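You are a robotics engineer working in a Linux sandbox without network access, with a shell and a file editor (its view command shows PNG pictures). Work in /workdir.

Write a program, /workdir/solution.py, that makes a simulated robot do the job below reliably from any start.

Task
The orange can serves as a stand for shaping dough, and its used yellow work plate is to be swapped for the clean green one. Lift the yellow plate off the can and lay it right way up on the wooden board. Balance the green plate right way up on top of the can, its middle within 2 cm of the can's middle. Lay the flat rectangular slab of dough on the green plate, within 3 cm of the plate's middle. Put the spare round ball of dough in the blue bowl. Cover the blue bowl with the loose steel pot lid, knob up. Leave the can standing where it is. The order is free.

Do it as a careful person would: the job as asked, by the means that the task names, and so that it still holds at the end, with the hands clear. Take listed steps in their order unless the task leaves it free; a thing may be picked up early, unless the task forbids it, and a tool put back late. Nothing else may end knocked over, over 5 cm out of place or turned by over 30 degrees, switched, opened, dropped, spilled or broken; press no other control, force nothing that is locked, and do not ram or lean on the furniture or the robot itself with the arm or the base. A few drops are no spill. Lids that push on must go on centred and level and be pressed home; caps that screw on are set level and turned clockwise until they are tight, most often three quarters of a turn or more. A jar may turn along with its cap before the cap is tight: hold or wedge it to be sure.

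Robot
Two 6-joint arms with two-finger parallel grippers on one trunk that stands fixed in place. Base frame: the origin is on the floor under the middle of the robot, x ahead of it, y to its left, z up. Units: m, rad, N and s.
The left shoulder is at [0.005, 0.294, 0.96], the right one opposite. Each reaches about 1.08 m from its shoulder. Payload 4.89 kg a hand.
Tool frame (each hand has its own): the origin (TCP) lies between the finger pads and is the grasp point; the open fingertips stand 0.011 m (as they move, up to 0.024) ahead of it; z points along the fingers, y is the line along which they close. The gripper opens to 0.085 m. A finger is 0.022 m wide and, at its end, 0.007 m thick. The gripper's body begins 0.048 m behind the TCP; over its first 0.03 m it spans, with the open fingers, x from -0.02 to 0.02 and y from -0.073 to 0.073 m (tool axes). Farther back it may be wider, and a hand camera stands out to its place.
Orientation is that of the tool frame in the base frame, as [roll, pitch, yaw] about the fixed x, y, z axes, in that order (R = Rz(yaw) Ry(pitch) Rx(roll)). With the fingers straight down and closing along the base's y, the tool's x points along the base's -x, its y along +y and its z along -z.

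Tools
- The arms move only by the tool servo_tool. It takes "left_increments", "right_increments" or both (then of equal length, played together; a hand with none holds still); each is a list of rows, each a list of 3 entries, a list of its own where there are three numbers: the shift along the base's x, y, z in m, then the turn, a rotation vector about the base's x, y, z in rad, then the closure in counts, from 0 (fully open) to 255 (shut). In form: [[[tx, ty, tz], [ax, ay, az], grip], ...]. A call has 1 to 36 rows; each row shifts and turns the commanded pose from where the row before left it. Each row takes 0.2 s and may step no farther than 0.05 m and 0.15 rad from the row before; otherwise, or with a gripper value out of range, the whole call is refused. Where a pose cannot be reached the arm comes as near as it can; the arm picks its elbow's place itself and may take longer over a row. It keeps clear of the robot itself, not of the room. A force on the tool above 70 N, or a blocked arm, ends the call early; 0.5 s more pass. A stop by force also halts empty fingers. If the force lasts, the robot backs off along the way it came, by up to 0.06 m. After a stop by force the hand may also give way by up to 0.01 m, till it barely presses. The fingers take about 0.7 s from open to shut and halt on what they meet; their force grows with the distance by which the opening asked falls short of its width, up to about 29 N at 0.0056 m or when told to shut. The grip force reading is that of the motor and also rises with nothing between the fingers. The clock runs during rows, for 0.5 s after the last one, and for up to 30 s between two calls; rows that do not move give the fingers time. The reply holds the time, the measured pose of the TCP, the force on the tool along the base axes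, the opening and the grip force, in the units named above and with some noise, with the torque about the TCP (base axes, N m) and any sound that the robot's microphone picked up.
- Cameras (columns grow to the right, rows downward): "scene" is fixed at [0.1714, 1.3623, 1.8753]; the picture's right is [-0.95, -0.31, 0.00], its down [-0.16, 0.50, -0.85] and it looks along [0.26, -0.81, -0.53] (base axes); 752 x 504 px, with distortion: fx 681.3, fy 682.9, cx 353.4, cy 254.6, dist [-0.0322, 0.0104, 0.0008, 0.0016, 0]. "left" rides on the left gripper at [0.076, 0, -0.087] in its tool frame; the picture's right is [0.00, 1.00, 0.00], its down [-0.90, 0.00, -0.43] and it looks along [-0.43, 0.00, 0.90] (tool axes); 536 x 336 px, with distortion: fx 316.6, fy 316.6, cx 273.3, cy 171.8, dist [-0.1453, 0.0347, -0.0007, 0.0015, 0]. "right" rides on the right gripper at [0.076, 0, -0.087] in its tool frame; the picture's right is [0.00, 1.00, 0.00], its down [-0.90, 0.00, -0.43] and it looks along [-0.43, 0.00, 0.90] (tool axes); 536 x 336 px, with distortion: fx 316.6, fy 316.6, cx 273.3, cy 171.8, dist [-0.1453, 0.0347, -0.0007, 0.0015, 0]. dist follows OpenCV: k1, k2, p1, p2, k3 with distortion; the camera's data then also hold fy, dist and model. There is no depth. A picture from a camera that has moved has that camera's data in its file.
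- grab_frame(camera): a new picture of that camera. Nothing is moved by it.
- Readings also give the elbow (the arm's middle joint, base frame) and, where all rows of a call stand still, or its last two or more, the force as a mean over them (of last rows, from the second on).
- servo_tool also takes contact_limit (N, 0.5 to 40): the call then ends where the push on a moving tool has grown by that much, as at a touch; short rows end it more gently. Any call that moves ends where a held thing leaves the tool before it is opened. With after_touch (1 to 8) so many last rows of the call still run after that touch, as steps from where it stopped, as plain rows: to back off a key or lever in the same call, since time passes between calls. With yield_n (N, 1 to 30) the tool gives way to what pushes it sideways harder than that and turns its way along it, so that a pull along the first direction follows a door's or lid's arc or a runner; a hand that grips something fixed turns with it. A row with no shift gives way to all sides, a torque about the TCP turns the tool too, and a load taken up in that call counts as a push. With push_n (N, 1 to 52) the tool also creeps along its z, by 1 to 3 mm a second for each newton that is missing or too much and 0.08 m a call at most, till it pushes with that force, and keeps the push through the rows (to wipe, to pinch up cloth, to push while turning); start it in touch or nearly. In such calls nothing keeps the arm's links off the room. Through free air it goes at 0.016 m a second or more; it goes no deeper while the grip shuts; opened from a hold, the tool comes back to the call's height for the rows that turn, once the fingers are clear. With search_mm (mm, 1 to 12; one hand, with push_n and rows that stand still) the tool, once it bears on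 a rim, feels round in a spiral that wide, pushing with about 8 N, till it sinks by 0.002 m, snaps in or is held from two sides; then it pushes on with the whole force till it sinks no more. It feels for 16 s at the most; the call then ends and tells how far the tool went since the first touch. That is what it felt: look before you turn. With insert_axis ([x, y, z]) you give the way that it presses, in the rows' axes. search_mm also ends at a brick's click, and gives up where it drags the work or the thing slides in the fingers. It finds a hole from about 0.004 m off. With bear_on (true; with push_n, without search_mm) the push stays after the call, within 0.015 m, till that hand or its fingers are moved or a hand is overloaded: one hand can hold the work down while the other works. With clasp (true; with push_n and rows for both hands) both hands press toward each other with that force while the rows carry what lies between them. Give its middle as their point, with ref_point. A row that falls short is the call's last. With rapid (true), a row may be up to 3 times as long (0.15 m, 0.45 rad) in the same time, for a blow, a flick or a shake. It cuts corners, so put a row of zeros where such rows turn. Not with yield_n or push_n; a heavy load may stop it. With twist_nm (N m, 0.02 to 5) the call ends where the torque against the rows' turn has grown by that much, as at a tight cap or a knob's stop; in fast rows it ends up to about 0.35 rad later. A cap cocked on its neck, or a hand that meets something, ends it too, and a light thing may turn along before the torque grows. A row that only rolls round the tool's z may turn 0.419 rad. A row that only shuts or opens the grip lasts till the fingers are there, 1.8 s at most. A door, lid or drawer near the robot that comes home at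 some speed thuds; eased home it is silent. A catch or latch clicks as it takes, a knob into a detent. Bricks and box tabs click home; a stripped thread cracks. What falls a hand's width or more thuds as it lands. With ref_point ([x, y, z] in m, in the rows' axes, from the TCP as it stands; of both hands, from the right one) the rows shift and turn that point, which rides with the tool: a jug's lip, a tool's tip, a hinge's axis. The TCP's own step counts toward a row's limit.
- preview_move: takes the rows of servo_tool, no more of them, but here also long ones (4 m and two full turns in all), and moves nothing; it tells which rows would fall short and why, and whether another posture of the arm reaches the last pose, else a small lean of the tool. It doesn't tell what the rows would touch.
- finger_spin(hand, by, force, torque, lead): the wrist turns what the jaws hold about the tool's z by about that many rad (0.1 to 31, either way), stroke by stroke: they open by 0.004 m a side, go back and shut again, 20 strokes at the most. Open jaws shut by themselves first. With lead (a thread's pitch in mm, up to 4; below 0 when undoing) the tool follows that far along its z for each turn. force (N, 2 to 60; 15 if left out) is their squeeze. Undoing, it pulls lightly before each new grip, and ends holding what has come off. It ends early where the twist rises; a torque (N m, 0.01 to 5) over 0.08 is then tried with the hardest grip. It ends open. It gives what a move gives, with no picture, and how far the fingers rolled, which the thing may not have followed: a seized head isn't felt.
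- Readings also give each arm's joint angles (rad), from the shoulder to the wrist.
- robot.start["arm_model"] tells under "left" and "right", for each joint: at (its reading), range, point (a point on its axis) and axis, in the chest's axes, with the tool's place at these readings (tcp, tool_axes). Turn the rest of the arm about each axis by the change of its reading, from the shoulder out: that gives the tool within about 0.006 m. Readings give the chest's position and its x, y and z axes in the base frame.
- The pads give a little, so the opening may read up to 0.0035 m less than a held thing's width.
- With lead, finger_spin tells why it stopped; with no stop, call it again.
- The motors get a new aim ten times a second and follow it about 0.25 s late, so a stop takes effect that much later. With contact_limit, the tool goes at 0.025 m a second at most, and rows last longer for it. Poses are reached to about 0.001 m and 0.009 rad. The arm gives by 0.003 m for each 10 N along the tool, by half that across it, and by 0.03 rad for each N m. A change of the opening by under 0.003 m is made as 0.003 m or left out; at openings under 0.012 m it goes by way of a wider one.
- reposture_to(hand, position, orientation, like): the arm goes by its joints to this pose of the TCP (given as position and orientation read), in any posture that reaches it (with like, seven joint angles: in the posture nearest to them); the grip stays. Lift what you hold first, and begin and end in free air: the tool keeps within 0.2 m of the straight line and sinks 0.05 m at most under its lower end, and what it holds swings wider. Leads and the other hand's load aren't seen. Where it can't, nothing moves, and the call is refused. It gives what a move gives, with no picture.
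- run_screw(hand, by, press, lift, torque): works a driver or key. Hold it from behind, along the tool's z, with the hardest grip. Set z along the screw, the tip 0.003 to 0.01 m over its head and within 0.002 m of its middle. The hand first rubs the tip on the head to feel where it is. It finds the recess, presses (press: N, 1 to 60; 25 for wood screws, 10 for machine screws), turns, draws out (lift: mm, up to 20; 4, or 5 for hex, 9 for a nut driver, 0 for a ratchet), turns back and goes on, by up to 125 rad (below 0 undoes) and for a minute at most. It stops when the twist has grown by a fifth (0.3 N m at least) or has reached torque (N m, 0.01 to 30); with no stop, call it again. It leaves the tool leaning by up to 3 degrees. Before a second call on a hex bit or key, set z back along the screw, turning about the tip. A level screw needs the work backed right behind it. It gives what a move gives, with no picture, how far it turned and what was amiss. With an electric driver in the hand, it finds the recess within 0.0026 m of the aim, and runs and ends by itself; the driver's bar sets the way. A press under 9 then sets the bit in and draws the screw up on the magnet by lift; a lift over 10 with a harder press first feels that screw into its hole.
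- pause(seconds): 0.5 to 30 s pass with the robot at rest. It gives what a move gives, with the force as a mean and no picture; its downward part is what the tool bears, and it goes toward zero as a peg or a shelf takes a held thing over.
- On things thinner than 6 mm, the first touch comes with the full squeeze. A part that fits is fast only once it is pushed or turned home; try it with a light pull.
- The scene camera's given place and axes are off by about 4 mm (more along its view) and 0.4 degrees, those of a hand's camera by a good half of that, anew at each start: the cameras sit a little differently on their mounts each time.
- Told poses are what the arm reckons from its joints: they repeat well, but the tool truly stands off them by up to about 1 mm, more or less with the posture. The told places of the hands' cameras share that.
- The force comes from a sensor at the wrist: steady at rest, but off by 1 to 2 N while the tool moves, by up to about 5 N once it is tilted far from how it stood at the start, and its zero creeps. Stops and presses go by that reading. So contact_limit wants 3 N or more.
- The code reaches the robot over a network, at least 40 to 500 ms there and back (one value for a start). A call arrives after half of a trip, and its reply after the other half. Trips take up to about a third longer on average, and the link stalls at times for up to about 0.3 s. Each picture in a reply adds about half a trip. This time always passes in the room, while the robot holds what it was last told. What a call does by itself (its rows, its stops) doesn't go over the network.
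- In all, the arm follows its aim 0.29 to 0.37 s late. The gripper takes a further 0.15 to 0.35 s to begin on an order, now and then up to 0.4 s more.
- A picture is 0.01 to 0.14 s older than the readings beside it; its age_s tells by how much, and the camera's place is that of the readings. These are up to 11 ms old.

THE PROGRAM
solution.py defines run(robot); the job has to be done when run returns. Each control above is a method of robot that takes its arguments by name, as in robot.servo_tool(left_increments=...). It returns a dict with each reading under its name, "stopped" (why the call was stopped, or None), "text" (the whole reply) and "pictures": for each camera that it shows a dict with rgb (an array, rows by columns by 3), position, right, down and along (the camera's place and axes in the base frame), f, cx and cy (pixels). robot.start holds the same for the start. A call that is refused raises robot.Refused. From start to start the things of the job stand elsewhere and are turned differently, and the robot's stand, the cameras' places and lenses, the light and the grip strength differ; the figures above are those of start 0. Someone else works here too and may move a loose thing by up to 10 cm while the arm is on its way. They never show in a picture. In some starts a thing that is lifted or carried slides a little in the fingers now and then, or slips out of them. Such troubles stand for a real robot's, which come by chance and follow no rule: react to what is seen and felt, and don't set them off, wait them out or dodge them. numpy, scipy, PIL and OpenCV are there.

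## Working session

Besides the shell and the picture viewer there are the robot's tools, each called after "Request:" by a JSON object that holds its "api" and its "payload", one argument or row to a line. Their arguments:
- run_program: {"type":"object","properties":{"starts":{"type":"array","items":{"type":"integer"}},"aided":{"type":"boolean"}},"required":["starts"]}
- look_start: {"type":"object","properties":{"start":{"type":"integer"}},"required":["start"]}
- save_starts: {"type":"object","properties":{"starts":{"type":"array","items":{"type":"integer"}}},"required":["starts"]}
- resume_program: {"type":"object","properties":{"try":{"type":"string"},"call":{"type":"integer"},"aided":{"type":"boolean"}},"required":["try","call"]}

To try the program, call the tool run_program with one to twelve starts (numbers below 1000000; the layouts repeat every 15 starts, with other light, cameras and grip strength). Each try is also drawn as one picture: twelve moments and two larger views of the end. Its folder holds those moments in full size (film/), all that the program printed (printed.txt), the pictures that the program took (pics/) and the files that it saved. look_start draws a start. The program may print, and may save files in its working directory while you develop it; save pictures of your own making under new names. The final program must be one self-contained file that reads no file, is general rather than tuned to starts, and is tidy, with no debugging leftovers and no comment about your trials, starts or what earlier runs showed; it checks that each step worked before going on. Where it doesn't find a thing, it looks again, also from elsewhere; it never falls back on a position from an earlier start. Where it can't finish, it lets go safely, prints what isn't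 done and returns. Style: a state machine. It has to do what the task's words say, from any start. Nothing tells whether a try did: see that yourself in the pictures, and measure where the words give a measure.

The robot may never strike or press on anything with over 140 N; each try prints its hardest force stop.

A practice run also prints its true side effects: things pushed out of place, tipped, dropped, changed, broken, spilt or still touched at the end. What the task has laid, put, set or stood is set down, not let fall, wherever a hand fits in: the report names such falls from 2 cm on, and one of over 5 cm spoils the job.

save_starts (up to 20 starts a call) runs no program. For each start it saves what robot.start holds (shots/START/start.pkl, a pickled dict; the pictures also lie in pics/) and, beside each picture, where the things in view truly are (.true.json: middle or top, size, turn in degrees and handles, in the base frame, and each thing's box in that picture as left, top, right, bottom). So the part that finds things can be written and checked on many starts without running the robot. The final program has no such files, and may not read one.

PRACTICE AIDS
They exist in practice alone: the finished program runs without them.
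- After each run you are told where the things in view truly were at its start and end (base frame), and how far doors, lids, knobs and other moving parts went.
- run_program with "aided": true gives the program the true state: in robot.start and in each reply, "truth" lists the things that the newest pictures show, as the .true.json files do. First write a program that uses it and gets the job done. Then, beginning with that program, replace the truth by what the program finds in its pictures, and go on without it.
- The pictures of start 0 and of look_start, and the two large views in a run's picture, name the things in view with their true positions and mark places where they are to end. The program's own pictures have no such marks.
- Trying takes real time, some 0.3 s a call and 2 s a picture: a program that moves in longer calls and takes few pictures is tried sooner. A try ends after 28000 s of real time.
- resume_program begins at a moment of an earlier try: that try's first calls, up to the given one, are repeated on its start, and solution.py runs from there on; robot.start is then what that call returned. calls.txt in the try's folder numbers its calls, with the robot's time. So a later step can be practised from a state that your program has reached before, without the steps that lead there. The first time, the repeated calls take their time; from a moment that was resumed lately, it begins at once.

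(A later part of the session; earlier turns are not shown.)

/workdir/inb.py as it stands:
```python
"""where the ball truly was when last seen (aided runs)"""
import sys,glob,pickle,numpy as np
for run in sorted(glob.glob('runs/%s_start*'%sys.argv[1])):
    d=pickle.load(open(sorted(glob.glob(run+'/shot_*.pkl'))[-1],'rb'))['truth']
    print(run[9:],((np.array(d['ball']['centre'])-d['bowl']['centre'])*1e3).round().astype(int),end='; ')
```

Request:
{"api": "run_program", "payload": {
  "starts": [301,302,303,304,305,306,308,309,311,313,314,315],
  "aided": true
}}

```text
start 301: the program ran to its end; ended at 377 s after 242 calls; force stops 0; side effects: none; picture: runs/035_start301/film.png
truly, at the start (base frame, m): fruit plate middle [0.68, 0.03, 1.026], turned -90.0 degrees; wooden board middle [0.635, 0.242, 0.908], turned -82.0 degrees; bread plate middle [0.65, -0.2, 0.964], turned -90.0 degrees; peach can middle [0.68, 0.03, 0.957], turned -90.0 degrees; dough slab middle [0.728, -0.066, 0.909], turned -166.0 degrees; dough ball middle [0.857, -0.077, 0.917], turned -91.0 degrees; soup bowl middle [0.65, -0.2, 0.931], turned -90.0 degrees; pot lid middle [0.845, 0.09, 0.922], turned -90.0 degrees; strainer middle [0.7, -0.373, 1.291], turned -90.0 degrees; silicone pot grip middle [0.45, -0.492, 1.051], turned -90.0 degrees
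truly, at the end (base frame, m): fruit plate middle [0.635, 0.241, 0.927], turned -88.0 degrees; wooden board middle [0.635, 0.242, 0.908], turned -82.0 degrees; bread plate middle [0.679, 0.03, 1.026], turned -64.0 degrees; peach can middle [0.68, 0.03, 0.957], turned -90.0 degrees; dough slab middle [0.677, 0.031, 1.033], turned 8.0 degrees; soup bowl middle [0.652, -0.205, 0.931], turned -86.0 degrees; pot lid middle [0.653, -0.207, 0.984], turned -115.0 degrees; oven function knob middle [0.491, -0.527, 1.18], turned to 0.0 degrees (shut 0.0, open 120.0); silicone pot grip middle [0.45, -0.492, 1.051], turned -90.0 degrees; strainer middle [0.7, -0.373, 1.291], turned -90.0 degrees; silicone pot grip middle [0.45, -0.575, 1.051], turned -90.0 degrees
truly, parts that move: oven function knob turns from 0 (shut) to 120 (open) degrees: 0 at the start, 0 to 0 on the way, 0 at the end; utensil unit top drawer slides from 0 (shut) to 430 (open) mm: 0 at the start, 0 to 0 on the way, 0 at the end; front right gas knob turns from 0 (shut) to 180 (open) degrees: 0 at the start, 0 to 0 on the way, 0 at the end; utensil unit second drawer slides from 0 (shut) to 430 (open) mm: 0 at the start, 0 to 0 on the way, 0 at the end
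Setback in carry: stopped in row 1 (right hand): the held thing left the tool; the commanded pose is now the measured one

start 302: the program ran to its end; ended at 356 s after 204 calls; force stops 0; side effects: none; picture: runs/035_start302/film.png
truly, at the start (base frame, m): fruit plate middle [0.73, -0.02, 1.026], turned -90.0 degrees; wooden board middle [0.71, 0.2, 0.908], turned 0.0 degrees; bread plate middle [0.7, -0.25, 0.964], turned -90.0 degrees; peach can middle [0.73, -0.02, 0.957], turned -90.0 degrees; dough slab middle [0.793, -0.122, 0.909], turned -155.0 degrees; dough ball middle [0.907, -0.127, 0.917], turned -91.0 degrees; soup bowl middle [0.7, -0.25, 0.931], turned -90.0 degrees; pot lid middle [0.895, 0.04, 0.922], turned -90.0 degrees; silicone pot grip middle [0.5, -0.542, 1.051], turned -90.0 degrees; oven function knob middle [0.541, -0.577, 1.18], turned to 0.0 degrees (shut 0.0, open 120.0); strainer middle [0.75, -0.423, 1.291], turned -90.0 degrees; silicone pot grip middle [0.5, -0.625, 1.051], turned -90.0 degrees
truly, at the end (base frame, m): fruit plate middle [0.709, 0.201, 0.927], turned -64.0 degrees; wooden board middle [0.708, 0.202, 0.908], turned 1.0 degrees; bread plate middle [0.731, -0.019, 1.026], turned -76.0 degrees; peach can middle [0.73, -0.02, 0.957], turned -90.0 degrees; dough slab middle [0.733, -0.018, 1.033], turned -31.0 degrees; soup bowl middle [0.7, -0.25, 0.931], turned -90.0 degrees; pot lid middle [0.702, -0.249, 0.984], turned -103.0 degrees; silicone pot grip middle [0.5, -0.542, 1.051], turned -90.0 degrees; oven function knob middle [0.541, -0.577, 1.18], turned to 0.0 degrees (shut 0.0, open 120.0)
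truly, parts that move: oven function knob turns from 0 (shut) to 120 (open) degrees: 0 at the start, 0 to 0 on the way, 0 at the end; utensil unit top drawer slides from 0 (shut) to 430 (open) mm: 0 at the start, 0 to 0 on the way, 0 at the end; front right gas knob turns from 0 (shut) to 180 (open) degrees: 0 at the start, 0 to 0 on the way, 0 at the end; utensil unit second drawer slides from 0 (shut) to 430 (open) mm: 0 at the start, 0 to 0 on the way, 0 at the end; kettle whistle turns from 0 (shut) to 70 (open) degrees: -0 at the start, -0 to -0 on the way, -0 at the end

start 303: the program ran to its end; ended at 380 s after 200 calls; force stops 0; side effects: none; picture: runs/035_start303/film.png
truly, at the start (base frame, m): fruit plate middle [0.68, -0.02, 1.026], turned -90.0 degrees; wooden board middle [0.66, 0.2, 0.908], turned 0.0 degrees; bread plate middle [0.65, -0.25, 0.964], turned -90.0 degrees; peach can middle [0.68, -0.02, 0.957], turned -90.0 degrees; dough slab middle [0.695, -0.127, 0.909], turned -8.0 degrees; dough ball middle [0.857, -0.127, 0.917], turned -91.0 degrees; soup bowl middle [0.65, -0.25, 0.931], turned -90.0 degrees; pot lid middle [0.845, 0.04, 0.922], turned -90.0 degrees; strainer middle [0.7, -0.423, 1.291], turned -90.0 degrees; oven function knob middle [0.491, -0.578, 1.18], turned to 0.0 degrees (shut 0.0, open 120.0); silicone pot grip middle [0.45, -0.543, 1.051], turned -90.0 degrees; tea strainer middle [0.87, -0.435, 1.279], turned -90.0 degrees; silicone pot grip middle [0.45, -0.626, 1.051], turned -90.0 degrees
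truly, at the end (base frame, m): fruit plate middle [0.656, 0.201, 0.927], turned -81.0 degrees; wooden board middle [0.658, 0.201, 0.908], turned 0.0 degrees; bread plate middle [0.683, -0.018, 1.026], turned -73.0 degrees; peach can middle [0.68, -0.02, 0.957], turned -90.0 degrees; dough slab middle [0.685, -0.019, 1.033], turned -104.0 degrees; soup bowl middle [0.65, -0.25, 0.931], turned -90.0 degrees; pot lid middle [0.652, -0.25, 0.984], turned -100.0 degrees; oven function knob middle [0.491, -0.578, 1.18], turned to 0.0 degrees (shut 0.0, open 120.0); silicone pot grip middle [0.45, -0.543, 1.051], turned -90.0 degrees; strainer middle [0.7, -0.423, 1.291], turned -90.0 degrees
truly, parts that move: oven function knob turns from 0 (shut) to 120 (open) degrees: 0 at the start, 0 to 0 on the way, 0 at the end; utensil unit top drawer slides from 0 (shut) to 430 (open) mm: 0 at the start, 0 to 0 on the way, 0 at the end; utensil unit second drawer slides from 0 (shut) to 430 (open) mm: 0 at the start, 0 to 0 on the way, 0 at the end

start 304: the program ran to its end; ended at 338 s after 206 calls; force stops 0; side effects: none; picture: runs/035_start304/film.png
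truly, at the start (base frame, m): fruit plate middle [0.68, -0.07, 1.026], turned -90.0 degrees; wooden board middle [0.603, 0.166, 0.908], turned 2.0 degrees; bread plate middle [0.65, -0.3, 0.964], turned -90.0 degrees; peach can middle [0.68, -0.07, 0.957], turned -90.0 degrees; dough slab middle [0.778, -0.235, 0.909], turned -1.0 degrees; dough ball middle [0.857, -0.177, 0.917], turned -91.0 degrees; soup bowl middle [0.65, -0.3, 0.931], turned -90.0 degrees; pot lid middle [0.845, -0.01, 0.922], turned -90.0 degrees; silicone pot grip middle [0.45, -0.592, 1.051], turned -90.0 degrees; strainer middle [0.7, -0.473, 1.291], turned -90.0 degrees; silicone pot grip middle [0.45, -0.676, 1.051], turned -90.0 degrees
truly, at the end (base frame, m): fruit plate middle [0.606, 0.165, 0.927], turned -51.0 degrees; wooden board middle [0.603, 0.166, 0.908], turned 2.0 degrees; bread plate middle [0.68, -0.07, 1.026], turned -80.0 degrees; peach can middle [0.68, -0.07, 0.957], turned -90.0 degrees; dough slab middle [0.678, -0.072, 1.033], turned 15.0 degrees; soup bowl middle [0.649, -0.302, 0.931], turned -90.0 degrees; pot lid middle [0.651, -0.303, 0.984], turned 61.0 degrees; strainer middle [0.7, -0.473, 1.291], turned -90.0 degrees; silicone pot grip middle [0.45, -0.592, 1.051], turned -90.0 degrees; oven function knob middle [0.491, -0.628, 1.18], turned to 0.0 degrees (shut 0.0, open 120.0)
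truly, parts that move: oven function knob turns from 0 (shut) to 120 (open) degrees: 0 at the start, 0 to 0 on the way, 0 at the end; kettle whistle turns from 0 (shut) to 70 (open) degrees: -0 at the start, -0 to -0 on the way, -0 at the end; front right gas knob turns from 0 (shut) to 180 (open) degrees: 0 at the start, 0 to 0 on the way, 0 at the end; back right gas knob turns from 0 (shut) to 180 (open) degrees: 0 at the start, 0 to 0 on the way, 0 at the end; utensil unit top drawer slides from 0 (shut) to 430 (open) mm: 0 at the start, 0 to 0 on the way, 0 at the end; oven door turns from 0 (shut) to 88 (open) degrees: -0 at the start, -0 to -0 on the way, -0 at the end; utensil unit second drawer slides from 0 (shut) to 430 (open) mm: 0 at the start, 0 to 0 on the way, 0 at the end

start 305: the program ran to its end; ended at 444 s after 256 calls; force stops 0; side effects: none; picture: runs/035_start305/film.png
truly, at the start (base frame, m): fruit plate middle [0.63, -0.07, 1.026], turned -90.0 degrees; wooden board middle [0.61, 0.15, 0.908], turned 0.0 degrees; bread plate middle [0.6, -0.3, 0.964], turned -90.0 degrees; peach can middle [0.63, -0.07, 0.957], turned -90.0 degrees; dough slab middle [0.71, -0.235, 0.909], turned 81.0 degrees; dough ball middle [0.807, -0.177, 0.917], turned -91.0 degrees; soup bowl middle [0.6, -0.3, 0.931], turned -90.0 degrees; pot lid middle [0.795, -0.01, 0.922], turned -90.0 degrees; strainer middle [0.65, -0.473, 1.291], turned -90.0 degrees; silicone pot grip middle [0.4, -0.592, 1.051], turned -90.0 degrees; tea strainer middle [0.82, -0.484, 1.279], turned -90.0 degrees; wooden spoon middle [0.897, -0.248, 1.05], turned -162.0 degrees
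truly, at the end (base frame, m): fruit plate middle [0.61, 0.15, 0.927], turned -74.0 degrees; wooden board middle [0.609, 0.151, 0.908], turned 0.0 degrees; bread plate middle [0.631, -0.071, 1.026], turned -82.0 degrees; peach can middle [0.63, -0.07, 0.957], turned -90.0 degrees; dough slab middle [0.631, -0.072, 1.033], turned 112.0 degrees; soup bowl middle [0.6, -0.302, 0.931], turned -90.0 degrees; pot lid middle [0.6, -0.298, 0.984], turned -102.0 degrees; strainer middle [0.65, -0.473, 1.291], turned -90.0 degrees; silicone pot grip middle [0.4, -0.592, 1.051], turned -90.0 degrees; oven function knob middle [0.441, -0.628, 1.18], turned to 0.0 degrees (shut 0.0, open 120.0)
truly, parts that move: oven function knob turns from 0 (shut) to 120 (open) degrees: 0 at the start, 0 to 0 on the way, 0 at the end; kettle whistle turns from 0 (shut) to 70 (open) degrees: -0 at the start, -0 to -0 on the way, -0 at the end; front right gas knob turns from 0 (shut) to 180 (open) degrees: 0 at the start, 0 to 0 on the way, 0 at the end; back right gas knob turns from 0 (shut) to 180 (open) degrees: 0 at the start, 0 to 0 on the way, 0 at the end; utensil unit top drawer slides from 0 (shut) to 430 (open) mm: 0 at the start, 0 to 0 on the way, 0 at the end; oven door turns from 0 (shut) to 88 (open) degrees: -0 at the start, -0 to -0 on the way, -0 at the end; utensil unit second drawer slides from 0 (shut) to 430 (open) mm: 0 at the start, 0 to 0 on the way, 0 at the end
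Setback in carry: the ball has slipped out

start 306: the program ran to its end; ended at 297 s after 193 calls; force stops 0; side effects: none; picture: runs/035_start306/film.png
truly, at the start (base frame, m): fruit plate middle [0.73, 0.03, 1.026], turned -90.0 degrees; wooden board middle [0.71, 0.25, 0.908], turned 0.0 degrees; bread plate middle [0.7, -0.2, 0.964], turned -90.0 degrees; peach can middle [0.73, 0.03, 0.957], turned -90.0 degrees; dough slab middle [0.694, -0.078, 0.909], turned 175.0 degrees; dough ball middle [0.907, -0.077, 0.917], turned -91.0 degrees; soup bowl middle [0.7, -0.2, 0.931], turned -90.0 degrees; pot lid middle [0.895, 0.09, 0.922], turned -90.0 degrees; strainer middle [0.75, -0.373, 1.291], turned -90.0 degrees; silicone pot grip middle [0.5, -0.493, 1.051], turned -90.0 degrees; silicone pot grip middle [0.5, -0.576, 1.051], turned -90.0 degrees; tea strainer middle [0.92, -0.385, 1.279], turned -90.0 degrees
truly, at the end (base frame, m): fruit plate middle [0.71, 0.251, 0.927], turned -64.0 degrees; wooden board middle [0.708, 0.252, 0.908], turned 0.0 degrees; bread plate middle [0.729, 0.03, 1.026], turned -53.0 degrees; peach can middle [0.73, 0.03, 0.957], turned -90.0 degrees; dough slab middle [0.731, 0.03, 1.033], turned -172.0 degrees; soup bowl middle [0.7, -0.2, 0.931], turned -90.0 degrees; pot lid middle [0.7, -0.2, 0.984], turned -106.0 degrees; oven function knob middle [0.541, -0.528, 1.18], turned to 0.0 degrees (shut 0.0, open 120.0); silicone pot grip middle [0.5, -0.493, 1.051], turned -90.0 degrees; strainer middle [0.75, -0.373, 1.291], turned -90.0 degrees
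truly, parts that move: oven function knob turns from 0 (shut) to 120 (open) degrees: 0 at the start, 0 to 0 on the way, 0 at the end; utensil unit top drawer slides from 0 (shut) to 430 (open) mm: 0 at the start, 0 to 0 on the way, 0 at the end; kettle whistle turns from 0 (shut) to 70 (open) degrees: -0 at the start, -0 to -0 on the way, -0 at the end; front right gas knob turns from 0 (shut) to 180 (open) degrees: 0 at the start, 0 to 0 on the way, 0 at the end; utensil unit second drawer slides from 0 (shut) to 430 (open) mm: 0 at the start, 0 to 0 on the way, 0 at the end

start 308: the program ran to its end; ended at 291 s after 197 calls; force stops 0; side effects: none; picture: runs/035_start308/film.png
truly, at the start (base frame, m): fruit plate middle [0.73, -0.02, 1.026], turned -90.0 degrees; wooden board middle [0.71, 0.2, 0.908], turned 0.0 degrees; bread plate middle [0.7, -0.25, 0.964], turned -90.0 degrees; peach can middle [0.73, -0.02, 0.957], turned -90.0 degrees; dough slab middle [0.861, -0.278, 0.909], turned 92.0 degrees; dough ball middle [0.907, -0.127, 0.917], turned -91.0 degrees; soup bowl middle [0.7, -0.25, 0.931], turned -90.0 degrees; pot lid middle [0.895, 0.04, 0.922], turned -90.0 degrees; strainer middle [0.75, -0.423, 1.291], turned -90.0 degrees; oven function knob middle [0.541, -0.578, 1.18], turned to 0.0 degrees (shut 0.0, open 120.0); silicone pot grip middle [0.5, -0.543, 1.051], turned -90.0 degrees; silicone pot grip middle [0.5, -0.626, 1.051], turned -90.0 degrees
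truly, at the end (base frame, m): fruit plate middle [0.71, 0.198, 0.927], turned -58.0 degrees; wooden board middle [0.71, 0.2, 0.908], turned 0.0 degrees; bread plate middle [0.729, -0.02, 1.026], turned -72.0 degrees; peach can middle [0.73, -0.02, 0.957], turned -90.0 degrees; dough slab middle [0.729, -0.021, 1.033], turned 120.0 degrees; soup bowl middle [0.701, -0.251, 0.931], turned -89.0 degrees; pot lid middle [0.702, -0.251, 0.984], turned -100.0 degrees; silicone pot grip middle [0.5, -0.543, 1.051], turned -90.0 degrees; oven function knob middle [0.541, -0.578, 1.18], turned to 0.0 degrees (shut 0.0, open 120.0)
truly, parts that move: oven function knob turns from 0 (shut) to 120 (open) degrees: 0 at the start, 0 to 0 on the way, 0 at the end; utensil unit top drawer slides from 0 (shut) to 430 (open) mm: 0 at the start, 0 to 0 on the way, 0 at the end; kettle whistle turns from 0 (shut) to 70 (open) degrees: -0 at the start, -0 to -0 on the way, -0 at the end; front right gas knob turns from 0 (shut) to 180 (open) degrees: 0 at the start, 0 to 0 on the way, 0 at the end; utensil unit second drawer slides from 0 (shut) to 430 (open) mm: 0 at the start, 0 to 0 on the way, 0 at the end

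start 309: the program ran to its end; ended at 339 s after 189 calls; force stops 0; side effects: none; picture: runs/035_start309/film.png
truly, at the start (base frame, m): fruit plate middle [0.68, -0.07, 1.026], turned -90.0 degrees; wooden board middle [0.66, 0.15, 0.908], turned 0.0 degrees; bread plate middle [0.65, -0.3, 0.964], turned -90.0 degrees; peach can middle [0.68, -0.07, 0.957], turned -90.0 degrees; dough slab middle [0.73, -0.175, 0.909], turned -1.0 degrees; dough ball middle [0.857, -0.177, 0.917], turned -91.0 degrees; soup bowl middle [0.65, -0.3, 0.931], turned -90.0 degrees; pot lid middle [0.845, -0.01, 0.922], turned -90.0 degrees; strainer middle [0.7, -0.473, 1.291], turned -90.0 degrees; silicone pot grip middle [0.45, -0.593, 1.051], turned -90.0 degrees; tea strainer middle [0.87, -0.485, 1.279], turned -90.0 degrees; silicone pot grip middle [0.45, -0.676, 1.051], turned -90.0 degrees
truly, at the end (base frame, m): fruit plate middle [0.659, 0.149, 0.927], turned -57.0 degrees; wooden board middle [0.66, 0.15, 0.908], turned 0.0 degrees; bread plate middle [0.678, -0.066, 1.026], turned -77.0 degrees; peach can middle [0.68, -0.07, 0.957], turned -90.0 degrees; dough slab middle [0.676, -0.066, 1.033], turned 58.0 degrees; soup bowl middle [0.652, -0.302, 0.931], turned -90.0 degrees; pot lid middle [0.654, -0.301, 0.984], turned -97.0 degrees; strainer middle [0.7, -0.473, 1.291], turned -90.0 degrees; silicone pot grip middle [0.45, -0.593, 1.051], turned -90.0 degrees; oven function knob middle [0.491, -0.628, 1.18], turned to 0.0 degrees (shut 0.0, open 120.0)
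truly, parts that move: oven function knob turns from 0 (shut) to 120 (open) degrees: 0 at the start, 0 to 0 on the way, 0 at the end; utensil unit top drawer slides from 0 (shut) to 430 (open) mm: 0 at the start, 0 to 0 on the way, 0 at the end; kettle whistle turns from 0 (shut) to 70 (open) degrees: -0 at the start, -0 to -0 on the way, -0 at the end; front right gas knob turns from 0 (shut) to 180 (open) degrees: 0 at the start, 0 to 0 on the way, 0 at the end; utensil unit second drawer slides from 0 (shut) to 430 (open) mm: 0 at the start, 0 to 0 on the way, 0 at the end

start 311: the program ran to its end; ended at 288 s after 197 calls; force stops 0; side effects: none; picture: runs/035_start311/film.png
truly, at the start (base frame, m): fruit plate middle [0.68, 0.03, 1.026], turned -90.0 degrees; wooden board middle [0.579, 0.252, 0.908], turned 85.0 degrees; bread plate middle [0.65, -0.2, 0.964], turned -90.0 degrees; peach can middle [0.68, 0.03, 0.957], turned -90.0 degrees; dough slab middle [0.758, -0.073, 0.909], turned -97.0 degrees; dough ball middle [0.857, -0.077, 0.917], turned -91.0 degrees; soup bowl middle [0.65, -0.2, 0.931], turned -90.0 degrees; pot lid middle [0.845, 0.09, 0.922], turned -90.0 degrees; silicone pot grip middle [0.45, -0.493, 1.051], turned -90.0 degrees; strainer middle [0.7, -0.373, 1.291], turned -90.0 degrees; silicone pot grip middle [0.45, -0.576, 1.051], turned -90.0 degrees; spatula middle [0.933, 0.236, 1.039], turned -126.0 degrees; spatula middle [0.942, 0.295, 1.027], turned -141.0 degrees
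truly, at the end (base frame, m): fruit plate middle [0.581, 0.253, 0.927], turned -94.0 degrees; wooden board middle [0.579, 0.252, 0.908], turned 85.0 degrees; bread plate middle [0.68, 0.029, 1.026], turned -88.0 degrees; peach can middle [0.68, 0.03, 0.957], turned -90.0 degrees; dough slab middle [0.68, 0.029, 1.033], turned -103.0 degrees; soup bowl middle [0.65, -0.2, 0.931], turned -90.0 degrees; pot lid middle [0.65, -0.199, 0.984], turned -112.0 degrees; oven function knob middle [0.491, -0.528, 1.18], turned to 0.0 degrees (shut 0.0, open 120.0); silicone pot grip middle [0.45, -0.493, 1.051], turned -90.0 degrees; strainer middle [0.7, -0.373, 1.291], turned -90.0 degrees; silicone pot grip middle [0.45, -0.576, 1.051], turned -90.0 degrees
truly, parts that move: oven function knob turns from 0 (shut) to 120 (open) degrees: 0 at the start, 0 to 0 on the way, 0 at the end; utensil unit top drawer slides from 0 (shut) to 430 (open) mm: 0 at the start, 0 to 0 on the way, 0 at the end; front right gas knob turns from 0 (shut) to 180 (open) degrees: 0 at the start, 0 to 0 on the way, 0 at the end; back right gas knob turns from 0 (shut) to 180 (open) degrees: 0 at the start, 0 to 0 on the way, 0 at the end; oven door turns from 0 (shut) to 88 (open) degrees: -0 at the start, -0 to -0 on the way, -0 at the end; utensil unit second drawer slides from 0 (shut) to 430 (open) mm: 0 at the start, 0 to 0 on the way, 0 at the end

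start 313: the program ran to its end; ended at 319 s after 202 calls; force stops 0; side effects: none; picture: runs/035_start313/film.png
truly, at the start (base frame, m): fruit plate middle [0.68, 0.03, 1.026], turned -90.0 degrees; wooden board middle [0.597, 0.214, 0.908], turned -1.0 degrees; bread plate middle [0.65, -0.2, 0.964], turned -90.0 degrees; peach can middle [0.68, 0.03, 0.957], turned -90.0 degrees; dough slab middle [0.694, -0.335, 0.909], turned 20.0 degrees; dough ball middle [0.857, -0.077, 0.917], turned -91.0 degrees; soup bowl middle [0.65, -0.2, 0.931], turned -90.0 degrees; pot lid middle [0.845, 0.09, 0.922], turned -90.0 degrees; strainer middle [0.7, -0.373, 1.291], turned -90.0 degrees; silicone pot grip middle [0.45, -0.493, 1.051], turned -90.0 degrees; silicone pot grip middle [0.45, -0.576, 1.051], turned -90.0 degrees; spatula middle [0.933, 0.236, 1.039], turned -126.0 degrees; spatula middle [0.942, 0.295, 1.027], turned -141.0 degrees
truly, at the end (base frame, m): fruit plate middle [0.591, 0.213, 0.927], turned -78.0 degrees; wooden board middle [0.597, 0.214, 0.908], turned -1.0 degrees; bread plate middle [0.682, 0.028, 1.026], turned -87.0 degrees; peach can middle [0.68, 0.03, 0.957], turned -90.0 degrees; dough slab middle [0.683, 0.028, 1.033], turned -68.0 degrees; soup bowl middle [0.65, -0.2, 0.931], turned -90.0 degrees; pot lid middle [0.651, -0.199, 0.984], turned -118.0 degrees; oven function knob middle [0.491, -0.528, 1.18], turned to 0.0 degrees (shut 0.0, open 120.0); silicone pot grip middle [0.45, -0.493, 1.051], turned -90.0 degrees; strainer middle [0.7, -0.373, 1.291], turned -90.0 degrees; silicone pot grip middle [0.45, -0.576, 1.051], turned -90.0 degrees
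truly, parts that move: oven function knob turns from 0 (shut) to 120 (open) degrees: 0 at the start, 0 to 0 on the way, 0 at the end; utensil unit top drawer slides from 0 (shut) to 430 (open) mm: 0 at the start, 0 to 0 on the way, 0 at the end; oven door turns from 0 (shut) to 88 (open) degrees: -0 at the start, -0 to -0 on the way, -0 at the end; utensil unit second drawer slides from 0 (shut) to 430 (open) mm: 0 at the start, 0 to 0 on the way, 0 at the end; kettle whistle turns from 0 (shut) to 70 (open) degrees: -0 at the start, -0 to -0 on the way, -0 at the end

start 314: the program ran to its end; ended at 319 s after 188 calls; force stops 0; side effects: none; picture: runs/035_start314/film.png
truly, at the start (base frame, m): fruit plate middle [0.68, -0.02, 1.026], turned -90.0 degrees; wooden board middle [0.598, 0.185, 0.908], turned 93.0 degrees; bread plate middle [0.65, -0.25, 0.964], turned -90.0 degrees; peach can middle [0.68, -0.02, 0.957], turned -90.0 degrees; dough slab middle [0.778, -0.156, 0.909], turned 178.0 degrees; dough ball middle [0.857, -0.127, 0.917], turned -91.0 degrees; soup bowl middle [0.65, -0.25, 0.931], turned -90.0 degrees; pot lid middle [0.845, 0.04, 0.922], turned -90.0 degrees; strainer middle [0.7, -0.423, 1.291], turned -90.0 degrees; silicone pot grip middle [0.45, -0.542, 1.051], turned -90.0 degrees; oven function knob middle [0.491, -0.577, 1.18], turned to 0.0 degrees (shut 0.0, open 120.0); silicone pot grip middle [0.45, -0.626, 1.051], turned -90.0 degrees; tea strainer middle [0.87, -0.434, 1.279], turned -90.0 degrees
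truly, at the end (base frame, m): fruit plate middle [0.597, 0.187, 0.927], turned -78.0 degrees; wooden board middle [0.598, 0.185, 0.908], turned 93.0 degrees; bread plate middle [0.679, -0.016, 1.026], turned -88.0 degrees; peach can middle [0.68, -0.02, 0.957], turned -90.0 degrees; dough slab middle [0.679, -0.016, 1.033], turned -172.0 degrees; soup bowl middle [0.65, -0.25, 0.931], turned -90.0 degrees; pot lid middle [0.65, -0.25, 0.984], turned -99.0 degrees; oven function knob middle [0.491, -0.577, 1.18], turned to 0.0 degrees (shut 0.0, open 120.0); silicone pot grip middle [0.45, -0.542, 1.051], turned -90.0 degrees; strainer middle [0.7, -0.423, 1.291], turned -90.0 degrees
truly, parts that move: oven function knob turns from 0 (shut) to 120 (open) degrees: 0 at the start, 0 to 0 on the way, 0 at the end; utensil unit top drawer slides from 0 (shut) to 430 (open) mm: 0 at the start, 0 to 0 on the way, 0 at the end; front right gas knob turns from 0 (shut) to 180 (open) degrees: 0 at the start, 0 to 0 on the way, 0 at the end; oven door turns from 0 (shut) to 88 (open) degrees: -0 at the start, -0 to -0 on the way, -0 at the end; utensil unit second drawer slides from 0 (shut) to 430 (open) mm: 0 at the start, 0 to 0 on the way, 0 at the end; kettle whistle turns from 0 (shut) to 70 (open) degrees: -0 at the start, -0 to -0 on the way, -0 at the end

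start 315: the program ran to its end; ended at 420 s after 229 calls; force stops 0; side effects: none; picture: runs/035_start315/film.png
truly, at the start (base frame, m): fruit plate middle [0.63, 0.03, 1.026], turned -90.0 degrees; wooden board middle [0.561, 0.227, 0.908], turned -95.0 degrees; bread plate middle [0.6, -0.2, 0.964], turned -90.0 degrees; peach can middle [0.63, 0.03, 0.957], turned -90.0 degrees; dough slab middle [0.753, -0.23, 0.909], turned 95.0 degrees; dough ball middle [0.807, -0.077, 0.917], turned -91.0 degrees; soup bowl middle [0.6, -0.2, 0.931], turned -90.0 degrees; pot lid middle [0.795, 0.09, 0.922], turned -90.0 degrees; strainer middle [0.65, -0.373, 1.291], turned -90.0 degrees; silicone pot grip middle [0.4, -0.493, 1.051], turned -90.0 degrees; oven function knob middle [0.441, -0.528, 1.18], turned to 0.0 degrees (shut 0.0, open 120.0); silicone pot grip middle [0.4, -0.576, 1.051], turned -90.0 degrees; tea strainer middle [0.82, -0.385, 1.279], turned -90.0 degrees
truly, at the end (base frame, m): fruit plate middle [0.563, 0.23, 0.927], turned -82.0 degrees; wooden board middle [0.561, 0.227, 0.908], turned -95.0 degrees; bread plate middle [0.63, 0.03, 1.026], turned -67.0 degrees; peach can middle [0.63, 0.03, 0.957], turned -90.0 degrees; dough slab middle [0.631, 0.029, 1.033], turned 0.0 degrees; soup bowl middle [0.601, -0.203, 0.931], turned -91.0 degrees; pot lid middle [0.601, -0.201, 0.984], turned -40.0 degrees; strainer middle [0.65, -0.373, 1.291], turned -90.0 degrees; oven function knob middle [0.441, -0.528, 1.18], turned to 0.0 degrees (shut 0.0, open 120.0); silicone pot grip middle [0.4, -0.493, 1.051], turned -90.0 degrees; silicone pot grip middle [0.4, -0.576, 1.051], turned -90.0 degrees
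truly, parts that move: oven function knob turns from 0 (shut) to 120 (open) degrees: 0 at the start, 0 to 0 on the way, 0 at the end; utensil unit top drawer slides from 0 (shut) to 430 (open) mm: 0 at the start, 0 to 0 on the way, 0 at the end; front right gas knob turns from 0 (shut) to 180 (open) degrees: 0 at the start, 0 to 0 on the way, 0 at the end; utensil unit second drawer slides from 0 (shut) to 430 (open) mm: 0 at the start, 0 to 0 on the way, 0 at the end; kettle whistle turns from 0 (shut) to 70 (open) degrees: -0 at the start, -0 to -0 on the way, -0 at the end
```

```bash
cd /workdir && ls && cat build.sh && python3 inb.py 035 2>&1 | tail -20 && wc -l dev/*.py
```

```text
__pycache__
ba1.py
ba2.py
ba3.py
ballviews.pkl
ballviews2.pkl
build.sh
data.py
dbg.py
dev
dev_bak1
dev_bak2
dev_bak3
dev_bak4
fake.py
feas.py
feas2.py
feas3.py
feas4.py
first.py
fk.sh
geo.py
hard0.pkl
hard1.pkl
hard_after.txt
hard_before.txt
inb.py
kn.py
lidr.py
mont.py
ov.py
ovl.py
pics
rep.sh
replay.py
room1.py
room2.py
rp.py
runs
shots
show.py
sm.sh
sol_dev_016.py
sol_final_032.py
solution.py
st.py
start0
sub.py
swap.py
t1.py
t2.py
t3.py
tmp1.py
tmp2.py
tmp3.py
tmp4.py
tmp5.py
tmp6.py
tmp7.py
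tmp8.py
truth.py
view
vis.py
z_dev_plain.py
#!/bin/sh
# ./build.sh: development build; ./build.sh final: without the DEV lines
cd /workdir
if [ "$1" = final ]; then cat dev/a_head.py dev/b_kin.py dev/c_plan.py dev/d_eyes.py dev/e_rig.py dev/f_task.py | grep -v '# DEV' > solution.py
else cat dev/a_head.py dev/b_kin.py dev/c_plan.py dev/d_eyes.py dev/e_rig.py dev/f_task.py dev/z_dev.py > solution.py; fi
python3 -m py_compile solution.py
start301 [ 1 11 -8]; start302 [12 -5 -8]; start303 [ 12 -13  -7]; start304 [  3 -16  -7]; start305 [ -5 -15  -8]; start306 [ 11 -13  -7]; start308 [14 -4 -8]; start309 [13 -8 -8]; start311 [ 7  0 -8]; start313 [ 3  5 -8]; start314 [-1 -6 -8]; start315 [-3  2 -8];    108 dev/a_head.py
   255 dev/b_kin.py
    45 dev/base.py
   369 dev/c_plan.py
   624 dev/d_eyes.py
    33 dev/d_truth.py
    88 dev/e_rig.py
    26 dev/ex1.py
    51 dev/ex2.py
    16 dev/ex3.py
    30 dev/ex4.py
    29 dev/ex5.py
     9 dev/ex6.py
    17 dev/ex7.py
    10 dev/ex8.py
    32 dev/ex9.py
   579 dev/f_task.py
   276 dev/old_eyes.py
    35 dev/z_dev.py
  2632 total
```

```bash
cd /workdir && cat dev/a_head.py dev/b_kin.py
```

```text
"""Swap the plate on the can, lay the slab on it, put the ball in the bowl and cover it.

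A state machine looks, picks the next unfinished step, plans it against a model of the
room, carries it out with guarded moves and checks the outcome in new pictures.
"""
from dataclasses import dataclass, replace
from functools import reduce
from heapq import heappop, heappush
from itertools import product

import cv2
import numpy as np
from scipy.linalg import block_diag
from scipy.ndimage import map_coordinates, minimum_filter1d
from scipy.spatial.transform import Rotation, Slerp

UP = np.array([0.0, 0.0, 1.0])
HANDS = ("left", "right")

# Sizes of the counter and the things (m).
COUNTER_TOP, UPSTAND_H = 0.90, 0.05
PLATE_R, PLATE_H, PLATE_FOOT_R = 0.090, 0.023, 0.043
CAN_R, CAN_H = 0.045, 0.115
BOWL_R, BOWL_H, BOWL_FOOT_R = 0.069, 0.061, 0.035
LID_R, LID_H, KNOB_R, KNOB_H = 0.089, 0.045, 0.019, 0.011
BOARD = np.array([0.26, 0.18, 0.016])
SLAB = np.array([0.08, 0.05, 0.018])
BALL_R, BALL_H = 0.028, 0.035
PLATES = ("yellow", "green")
DOUGH = ("slab", "ball")

# The gripper and its camera, in the tool frame.
FULL_OPEN = 0.0853
CAMERA_AT = np.array([0.076, 0.0, -0.087])
CAMERA_AXES = np.array([[0.0, 1.0, 0.0], [-0.9035, 0.0, -0.4286], [-0.4286, 0.0, 0.9035]])


def unit(v):
    v = np.asarray(v, float)
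    return v / np.maximum(np.linalg.norm(v, axis=-1, keepdims=True), 1e-12)


def dot(a, b):
    return np.einsum("...i,...i->...", a, b)


def turn(rotvec):
    return Rotation.from_rotvec(rotvec).as_matrix()


def heading(angle):
    """Horizontal unit vector(s) at an angle from the base's x."""
    angle = np.asarray(angle, float)
    return np.stack([np.cos(angle), np.sin(angle), np.zeros_like(angle)], -1)


def tool_frame(closing, pointing):
    """Tool orientation(s) with the fingers along `pointing`, closing along `closing`."""
    z = unit(pointing)
    y = unit(closing - dot(closing, z)[..., None] * z)
    return np.stack([np.cross(y, z), y, z], -1)


def righting(axis):
    """The smallest rotation that brings an axis upright."""
    swing = np.cross(axis, UP)
    return turn(unit(swing) * np.arctan2(np.linalg.norm(swing), axis[2]))


def flat_distance(a, b):
    return float(np.hypot(a[0] - b[0], a[1] - b[1]))


@dataclass
class Thing:
    """A thing's pose: the middle of its underside and its own axes."""
    name: str
    p: np.ndarray
    R: np.ndarray

    def at(self, height):
        return self.p + height * self.R[:, 2]

    def plus(self, change):
        return Thing(self.name, self.p + change[:3], turn(change[3:]) @ self.R)

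    def minus(self, other):
        """The shift and the turn that lead from another pose to this one."""
        return np.concatenate([self.p - other.p, Rotation.from_matrix(self.R @ other.R.T).as_rotvec()])

    @property
    def tilt(self):
        return float(np.arccos(np.clip(self.R[2, 2], -1, 1)))

    @property
    def yaw(self):
        return float(np.arctan2(self.R[1, 0], self.R[0, 0]))


@dataclass
class Room:
    """The x of the counter's front edge and the y of the side wall."""
    front: float
    wall: float

    @property
    def corner(self):
        return np.array([self.front, self.wall, COUNTER_TOP])

# ---------------------------------------------------------------- arms and clearance

def fingertip(width):
    """How far the fingertips stand ahead of the TCP at an opening."""
    return np.sqrt(0.0575 ** 2 - (width / 2 - 0.0055) ** 2) - 0.0331


def hand_spheres(width):
    """Spheres (x, y, z, r) that cover the fingers and then the rest of the hand."""
    half, tip = width / 2, fingertip(width)
    swing = np.arccos((half - 0.0055) / 0.0575) - np.radians(50)
    knuckle = np.array([0.0306 + 0.0317 * np.cos(swing - 0.12), -0.083 + 0.0317 * np.sin(swing - 0.12)])
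    joint = np.array([half + 0.0257, tip - 0.0505])
    pads = [(x, s * (half + 0.0035), tip - back, 0.0035) for s in (1, -1)
            for x in (-0.008, 0.0, 0.008) for back in (0.003, 0.012, 0.022)]
    links = [(half + 0.009, tip - 0.035, 0.007), (half + 0.014, tip - 0.045, 0.009),
             (*joint, 0.008), (*(joint + knuckle) / 2, 0.008), (*knuckle, 0.010)]
    body = [(x, s * y, z, r) for s in (1, -1) for x in (-0.011, 0.011) for y, z, r in links]
    body += [(0, y, -0.068, 0.021) for y in (-0.022, 0, 0.022)]
    body += [(0, 0, z, 0.042) for z in (-0.11, -0.14, -0.17, -0.205, -0.242, -0.27)]
    body += [(-0.043, y, z, 0.019) for y in (-0.012, 0.012) for z in (-0.09, -0.11)]
    body += [(0.083, y, -0.102, 0.022) for y in (-0.012, 0.012)] + [(0.055, 0, -0.115, 0.012)]
    return np.array(pads), np.array(body)


UPPER_ARM = 5    # spheres on the upper arm


class Arm:
    """Closed-form kinematics of one arm in its elbow-up posture, for batches of poses."""

    def __init__(self, hand, model, chest):
        point, axis = np.array(model["point"]), np.array(model["axis"])
        self.hand = hand
        self.side = 1 if hand == "left" else -1
        self.base = point[0] + chest
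        self.limits = np.delete(np.array(model["range"]), 2, axis=0)
        across = unit(axis[1])

        def in_plane(v):
            return float(np.linalg.norm(v - (v @ across) * across))

        self.upper = in_plane(point[3] - point[1])
        self.fore = in_plane(point[4] - point[3])
        self.offset = abs((point[5] - point[0]) @ across)
        self.wrist = float((point[6] - point[5]) @ unit(axis[5]) * self.side)
        self.tool = float((model["tcp"] - point[5]) @ np.array(model["tool_axes"][2]))

    def joints(self, p, R):
        """Joint angles for TCP poses, and how much reach (m) each has to spare."""
        x, z = R[..., 0], R[..., 2]
        d = p - self.tool * z - self.base
        span = np.maximum(np.hypot(d[..., 0], d[..., 1]), self.offset + 1e-6)
        azimuth = np.arctan2(d[..., 1], d[..., 0]) + self.side * np.arcsin(self.offset / span)
        out, across = heading(azimuth), heading(azimuth + np.pi / 2)
        pitch = np.arctan2(-z[..., 2], dot(z, out))
        link = np.sin(pitch)[..., None] * out + np.cos(pitch)[..., None] * UP
        d = d - self.wrist * link
        ahead, high = dot(d, out), d[..., 2]
        reach = np.hypot(ahead, high)
        elbow = np.arccos(np.clip((reach ** 2 - self.upper ** 2 - self.fore ** 2)
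                                  / (2 * self.upper * self.fore), -1, 1))
        shoulder = np.arctan2(ahead, high) - np.arctan2(self.fore * np.sin(elbow),
                                                        self.upper + self.fore * np.cos(elbow))
        q = np.stack([-self.side * azimuth, shoulder, elbow, shoulder + elbow - pitch + np.pi / 2,
                      np.arccos(np.clip(-self.side * dot(z, across), -1, 1)),
                      np.arctan2(self.side * dot(z, np.cross(link, x)), -dot(link, x))], -1)
        return q, self.upper + self.fore - reach

    def chain(self, q):
        """Elbow and wrist in the arm's plane, the wrist's link, and the plane's inward normal."""
        azimuth = -self.side * q[..., 0]
        out = heading(azimuth)

        def leaning(angle):
            return np.sin(angle)[..., None] * out + np.cos(angle)[..., None] * UP

        elbow = self.base + self.upper * leaning(q[..., 1])
        wrist = elbow + self.fore * leaning(q[..., 1] + q[..., 2])
        link = leaning(q[..., 1] + q[..., 2] - q[..., 3] + np.pi / 2)
        return elbow, wrist, link, -self.side * heading(azimuth + np.pi / 2)

    def pose(self, q):
        _, wrist, link, inward = self.chain(q)
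        bend, roll = q[..., 4:5], q[..., 5:6]
        z = np.sin(bend) * self.side * np.cross(link, inward) + np.cos(bend) * inward
        x = -np.cos(roll) * link + self.side * np.sin(roll) * np.cross(z, link)
        p = wrist + self.offset * inward + self.wrist * link + self.tool * z
        return p, np.stack([x, np.cross(z, x), z], -1)

    def hull(self, p, R, width, fingers=False):
        """Spheres (x, y, z, r) that cover the whole arm and hand at one pose, with or without the pads."""
        centres, radii = self.spheres(self.joints(p, R)[0])
        pads, hand = hand_spheres(width)
        if fingers:
            hand = np.vstack([hand, pads + [0, 0, 0, 0.002]])
        return np.vstack([np.column_stack([centres, radii]), np.column_stack([p + hand[:, :3] @ R.T, hand[:, 3]])])

    def spheres(self, q):
        """Centres and radii of spheres on the upper arm, elbow, forearm and wrist."""
        elbow, wrist, link, inward = self.chain(q)
        bend = wrist + self.offset * inward
        parts = [(self.base + t * (elbow - self.base) + 0.138 * inward, 0.062) for t in np.linspace(0, 1, UPPER_ARM)]
        parts += [(elbow + t * inward, 0.06) for t in (0.02, 0.08)]
        parts += [(elbow + t * (wrist - elbow) + 0.007 * inward, 0.042) for t in np.linspace(0.12, 1, 10)]
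        parts += [(wrist + t * inward, 0.043) for t in (-0.015, 0.05, 0.09)]
        parts += [(bend + t * link, 0.043) for t in (-0.02, 0.015, 0.055)]
        return np.stack([c for c, _ in parts], -2), np.array([r for _, r in parts])

    def ease(self, q, spare):
        """Above zero where a posture is clear of stretch, joint limits and a straight wrist."""
        to_limit = np.minimum(q - self.limits[:, 0], self.limits[:, 1] - q).min(-1) - 0.07
        return np.minimum.reduce([3 * (spare - 0.005), 0.3 * to_limit, 0.2 * (np.sin(q[..., 4]) - 0.35)])


def box_distance(points, low, high):
    sides = [np.maximum(a - points[..., k], points[..., k] - b) for k, (a, b) in enumerate(zip(low, high))]
    return np.sqrt(sum(np.maximum(side, 0) ** 2 for side in sides)) + np.minimum(reduce(np.maximum, sides), 0)


def line_distance(points, corners):
    """Distance from points to a polyline."""
    squared = np.inf
    for a, b in zip(corners, corners[1:]):
        offset, span = points - np.asarray(a), np.subtract(b, a)
        offset -= np.clip(offset @ span / (span @ span), 0, 1)[..., None] * span
        squared = np.minimum(squared, dot(offset, offset))
    return np.sqrt(squared)


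def sphere_distance(points, centres, radii):
    squared = (dot(points, points)[..., None] - 2 * points @ np.swapaxes(centres, -1, -2)
               + dot(centres, centres)[..., None, :])
    return (np.sqrt(np.maximum(squared, 0)) - radii).min(-1)


PROFILES = {  # polylines (radius, height) of turned shapes, and half their wall
    "plate": ([(0, 0.003), (PLATE_FOOT_R, 0.003), (PLATE_R - 0.002, PLATE_H - 0.002)], 0.0025),
    "bowl": ([(0, 0.003), (BOWL_FOOT_R, 0.003), (0.05, 0.014), (0.059, 0.031), (BOWL_R - 0.002, BOWL_H - 0.003)], 0.003),
    "lid": ([(LID_R - 0.002, 0.002), (0, 0.021), (0, 0.04), (KNOB_R - 0.004, 0.04)], 0.004),
}


def thing_distance(thing, points):
    local = (points - thing.p) @ thing.R
    if thing.name in ("board", "slab"):
        size = BOARD if thing.name == "board" else SLAB
        return box_distance(local, size * [-0.5, -0.5, 0], size * [0.5, 0.5, 1])
    section = np.stack([np.hypot(local[..., 0], local[..., 1]), local[..., 2]], -1)
    if thing.name == "can":
        return box_distance(section, (-CAN_R, 0), (CAN_R, CAN_H))
    if thing.name == "ball":
        core = BALL_R - BALL_H / 2
        return box_distance(section, (-core, BALL_H / 2), (core, BALL_H / 2)) - BALL_H / 2
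    line, wall = PROFILES["plate" if thing.name in PLATES else thing.name]
    return line_distance(section, line) - wall


def thing_spheres(name):
    """Spheres that cover a carried thing, in its own frame."""
    def ring(radius, height, r, n):
        return [(*(radius * heading(a)[:2]), height, r) for a in np.arange(n) * 2 * np.pi / n]

    if name in PLATES:
        return np.array(ring(PLATE_R - 0.004, PLATE_H - 0.004, 0.004, 28) + ring(0.064, 0.012, 0.004, 16)
                        + ring(PLATE_FOOT_R - 0.004, 0.004, 0.004, 10))
    if name == "lid":
        return np.array(ring(LID_R - 0.004, 0.004, 0.004, 28) + ring(0.05, 0.012, 0.004, 12))
    if name == "slab":
        return np.array([(x, y, 0.009, 0.009) for x in np.linspace(-0.032, 0.032, 5) for y in (-0.017, 0.017)])
    return np.array(ring(BALL_R - BALL_H / 2, BALL_H / 2, BALL_H / 2, 4))


# Fixed furniture and clutter as boxes (low, high), measured from the corner in which the
# counter's front edge meets the side wall.
FAR = 3.0
COUNTER = ((0, -FAR, -FAR), (FAR, FAR, 0))
FITTINGS = (
    ((-0.045, -FAR, -FAR), (0.01, FAR, -0.05)),     # cupboard handles
    ((-0.005, -FAR, -FAR), (FAR, 0, FAR)),          # side wall and oven tower
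    ((0.02, -FAR, -FAR), (FAR, 0.022, UPSTAND_H)),
    ((-0.085, -FAR, -0.1), (0, -0.03, 0.33)),       # oven handle and what hangs on it
    ((0.095, -FAR, 0.24), (0.44, 0.05, 0.55)),      # strainers
    ((0.485, 0.10, 0.19), (FAR, 0.80, 0.42)),       # utensils at the back
    ((0.58, -FAR, -FAR), (FAR, FAR, FAR)),          # back wall
    ((0.10, 0.79, -FAR), (FAR, FAR, 0.012)),        # hob
    ((0.10, 0.825, -FAR), (FAR, FAR, 0.05)),        # pan supports
    ((0.33, 0.80, -FAR), (FAR, FAR, 0.32)),         # kettles
    ((0.10, -FAR, 0.66), (FAR, FAR, FAR)),          # wall cupboards and hood
)
CLUTTER = (  # a radius and the line that it is swept along
    (0.085, (0.507, 0.416, 0.04), (0.507, 0.416, 0.06)),        # jar
    (0.056, (0.507, 0.416, 0.06), (0.507, 0.416, 0.14)),
    (0.056, (0.493, 0.250, 0.0), (0.493, 0.250, 0.13)),         # pot of wooden spoons
    (0.030, (0.45, 0.24, 0.16), (0.388, 0.232, 0.272)),
    (0.010, (0.486, 0.422, 0.328), (0.416, 0.374, 0.338), (0.43, 0.336, 0.272), (0.48, 0.29, 0.17)),
    (0.062, (0.478, 0.665, 0.0), (0.478, 0.665, 0.115)),        # caddy and its spatulas
    (0.006, (0.44, 0.601, 0.231), (0.416, 0.571, 0.286), (0.353, 0.561, 0.257), (0.377, 0.582, 0.197),
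     (0.417, 0.608, 0.193), (0.47, 0.655, 0.13)),
    (0.010, (0.44, 0.665, 0.15), (0.369, 0.677, 0.252), (0.359, 0.739, 0.237), (0.44, 0.70, 0.15)),
)
TRUNK = (((-0.3, -0.7, 0), (0.19, 0.7, 0.80)), ((-0.3, -0.1, 0), (0.03, 0.1, 1.8)))


class Space:
    """What one arm has to keep clear of: the room, the things and the other arm."""

    def __init__(self, arm, room, things, other):
        self.arm, self.room, self.things, self.other = arm, room, list(things), other

    def without(self, *names):
        return Space(self.arm, self.room, [t for t in self.things if t.name not in names], self.other)

    def distance(self, points, exempt=0, touch=()):
        """Distance from points (..., n, 3) to the nearest fitting or thing.

        The first `exempt` points ignore what is named in `touch`, which may include "counter".
        """
        local = points - self.room.corner
        fixed = [box_distance(local, low, high) for low, high in FITTINGS]
        fixed += [line_distance(local, line) - radius for radius, *line in CLUTTER]
        named = {thing.name: thing_distance(thing, points) for thing in self.things}
        named["counter"] = box_distance(local, *COUNTER)
        for name in named.keys() & set(touch):
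            named[name][..., :exempt] = FAR
        return np.minimum.reduce(fixed + list(named.values()))

    def robot_distance(self, points):
        d = np.minimum(*(box_distance(points, low, high) for low, high in TRUNK))
        return np.minimum(d, sphere_distance(points, self.other[:, :3], self.other[:, 3]) - 0.02)

    def clearance(self, p, R, width, load=None, touch=()):
        """The least gap (m) at each pose; below zero where it collides or is out of reach.

        `load` holds spheres of a carried thing in the tool frame. The finger pads and the
        load may touch what is named in `touch`.
        """
        q, spare = self.arm.joints(p, R)
        gap = self.arm.ease(q, spare)
        live = gap > 0
        p, R, q = p[live], R[live], q[live]
        pads, body = hand_spheres(width)
        if load is not None:
            pads = np.vstack([pads, load])
        hand = np.vstack([pads, body])
        links, link_radii = self.arm.spheres(q)
        points = np.concatenate([p[:, None] + hand[:, :3] @ R.transpose(0, 2, 1), links[:, ::-1]], 1)
        radii = np.concatenate([hand[:, 3], link_radii[::-1] + 0.008])
        moving, outer = slice(0, -UPPER_ARM - 2, 2), slice(0, len(hand), 2)
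        gaps = [self.distance(points, len(pads), touch) - radii,
                self.robot_distance(points[:, moving]) - radii[moving],
                sphere_distance(points[:, outer], links[:, :3], link_radii[:3]) - radii[outer] - 0.018]
        gap[live] = np.minimum.reduce([gap[live]] + [g.min(-1) for g in gaps])
        return gap
```

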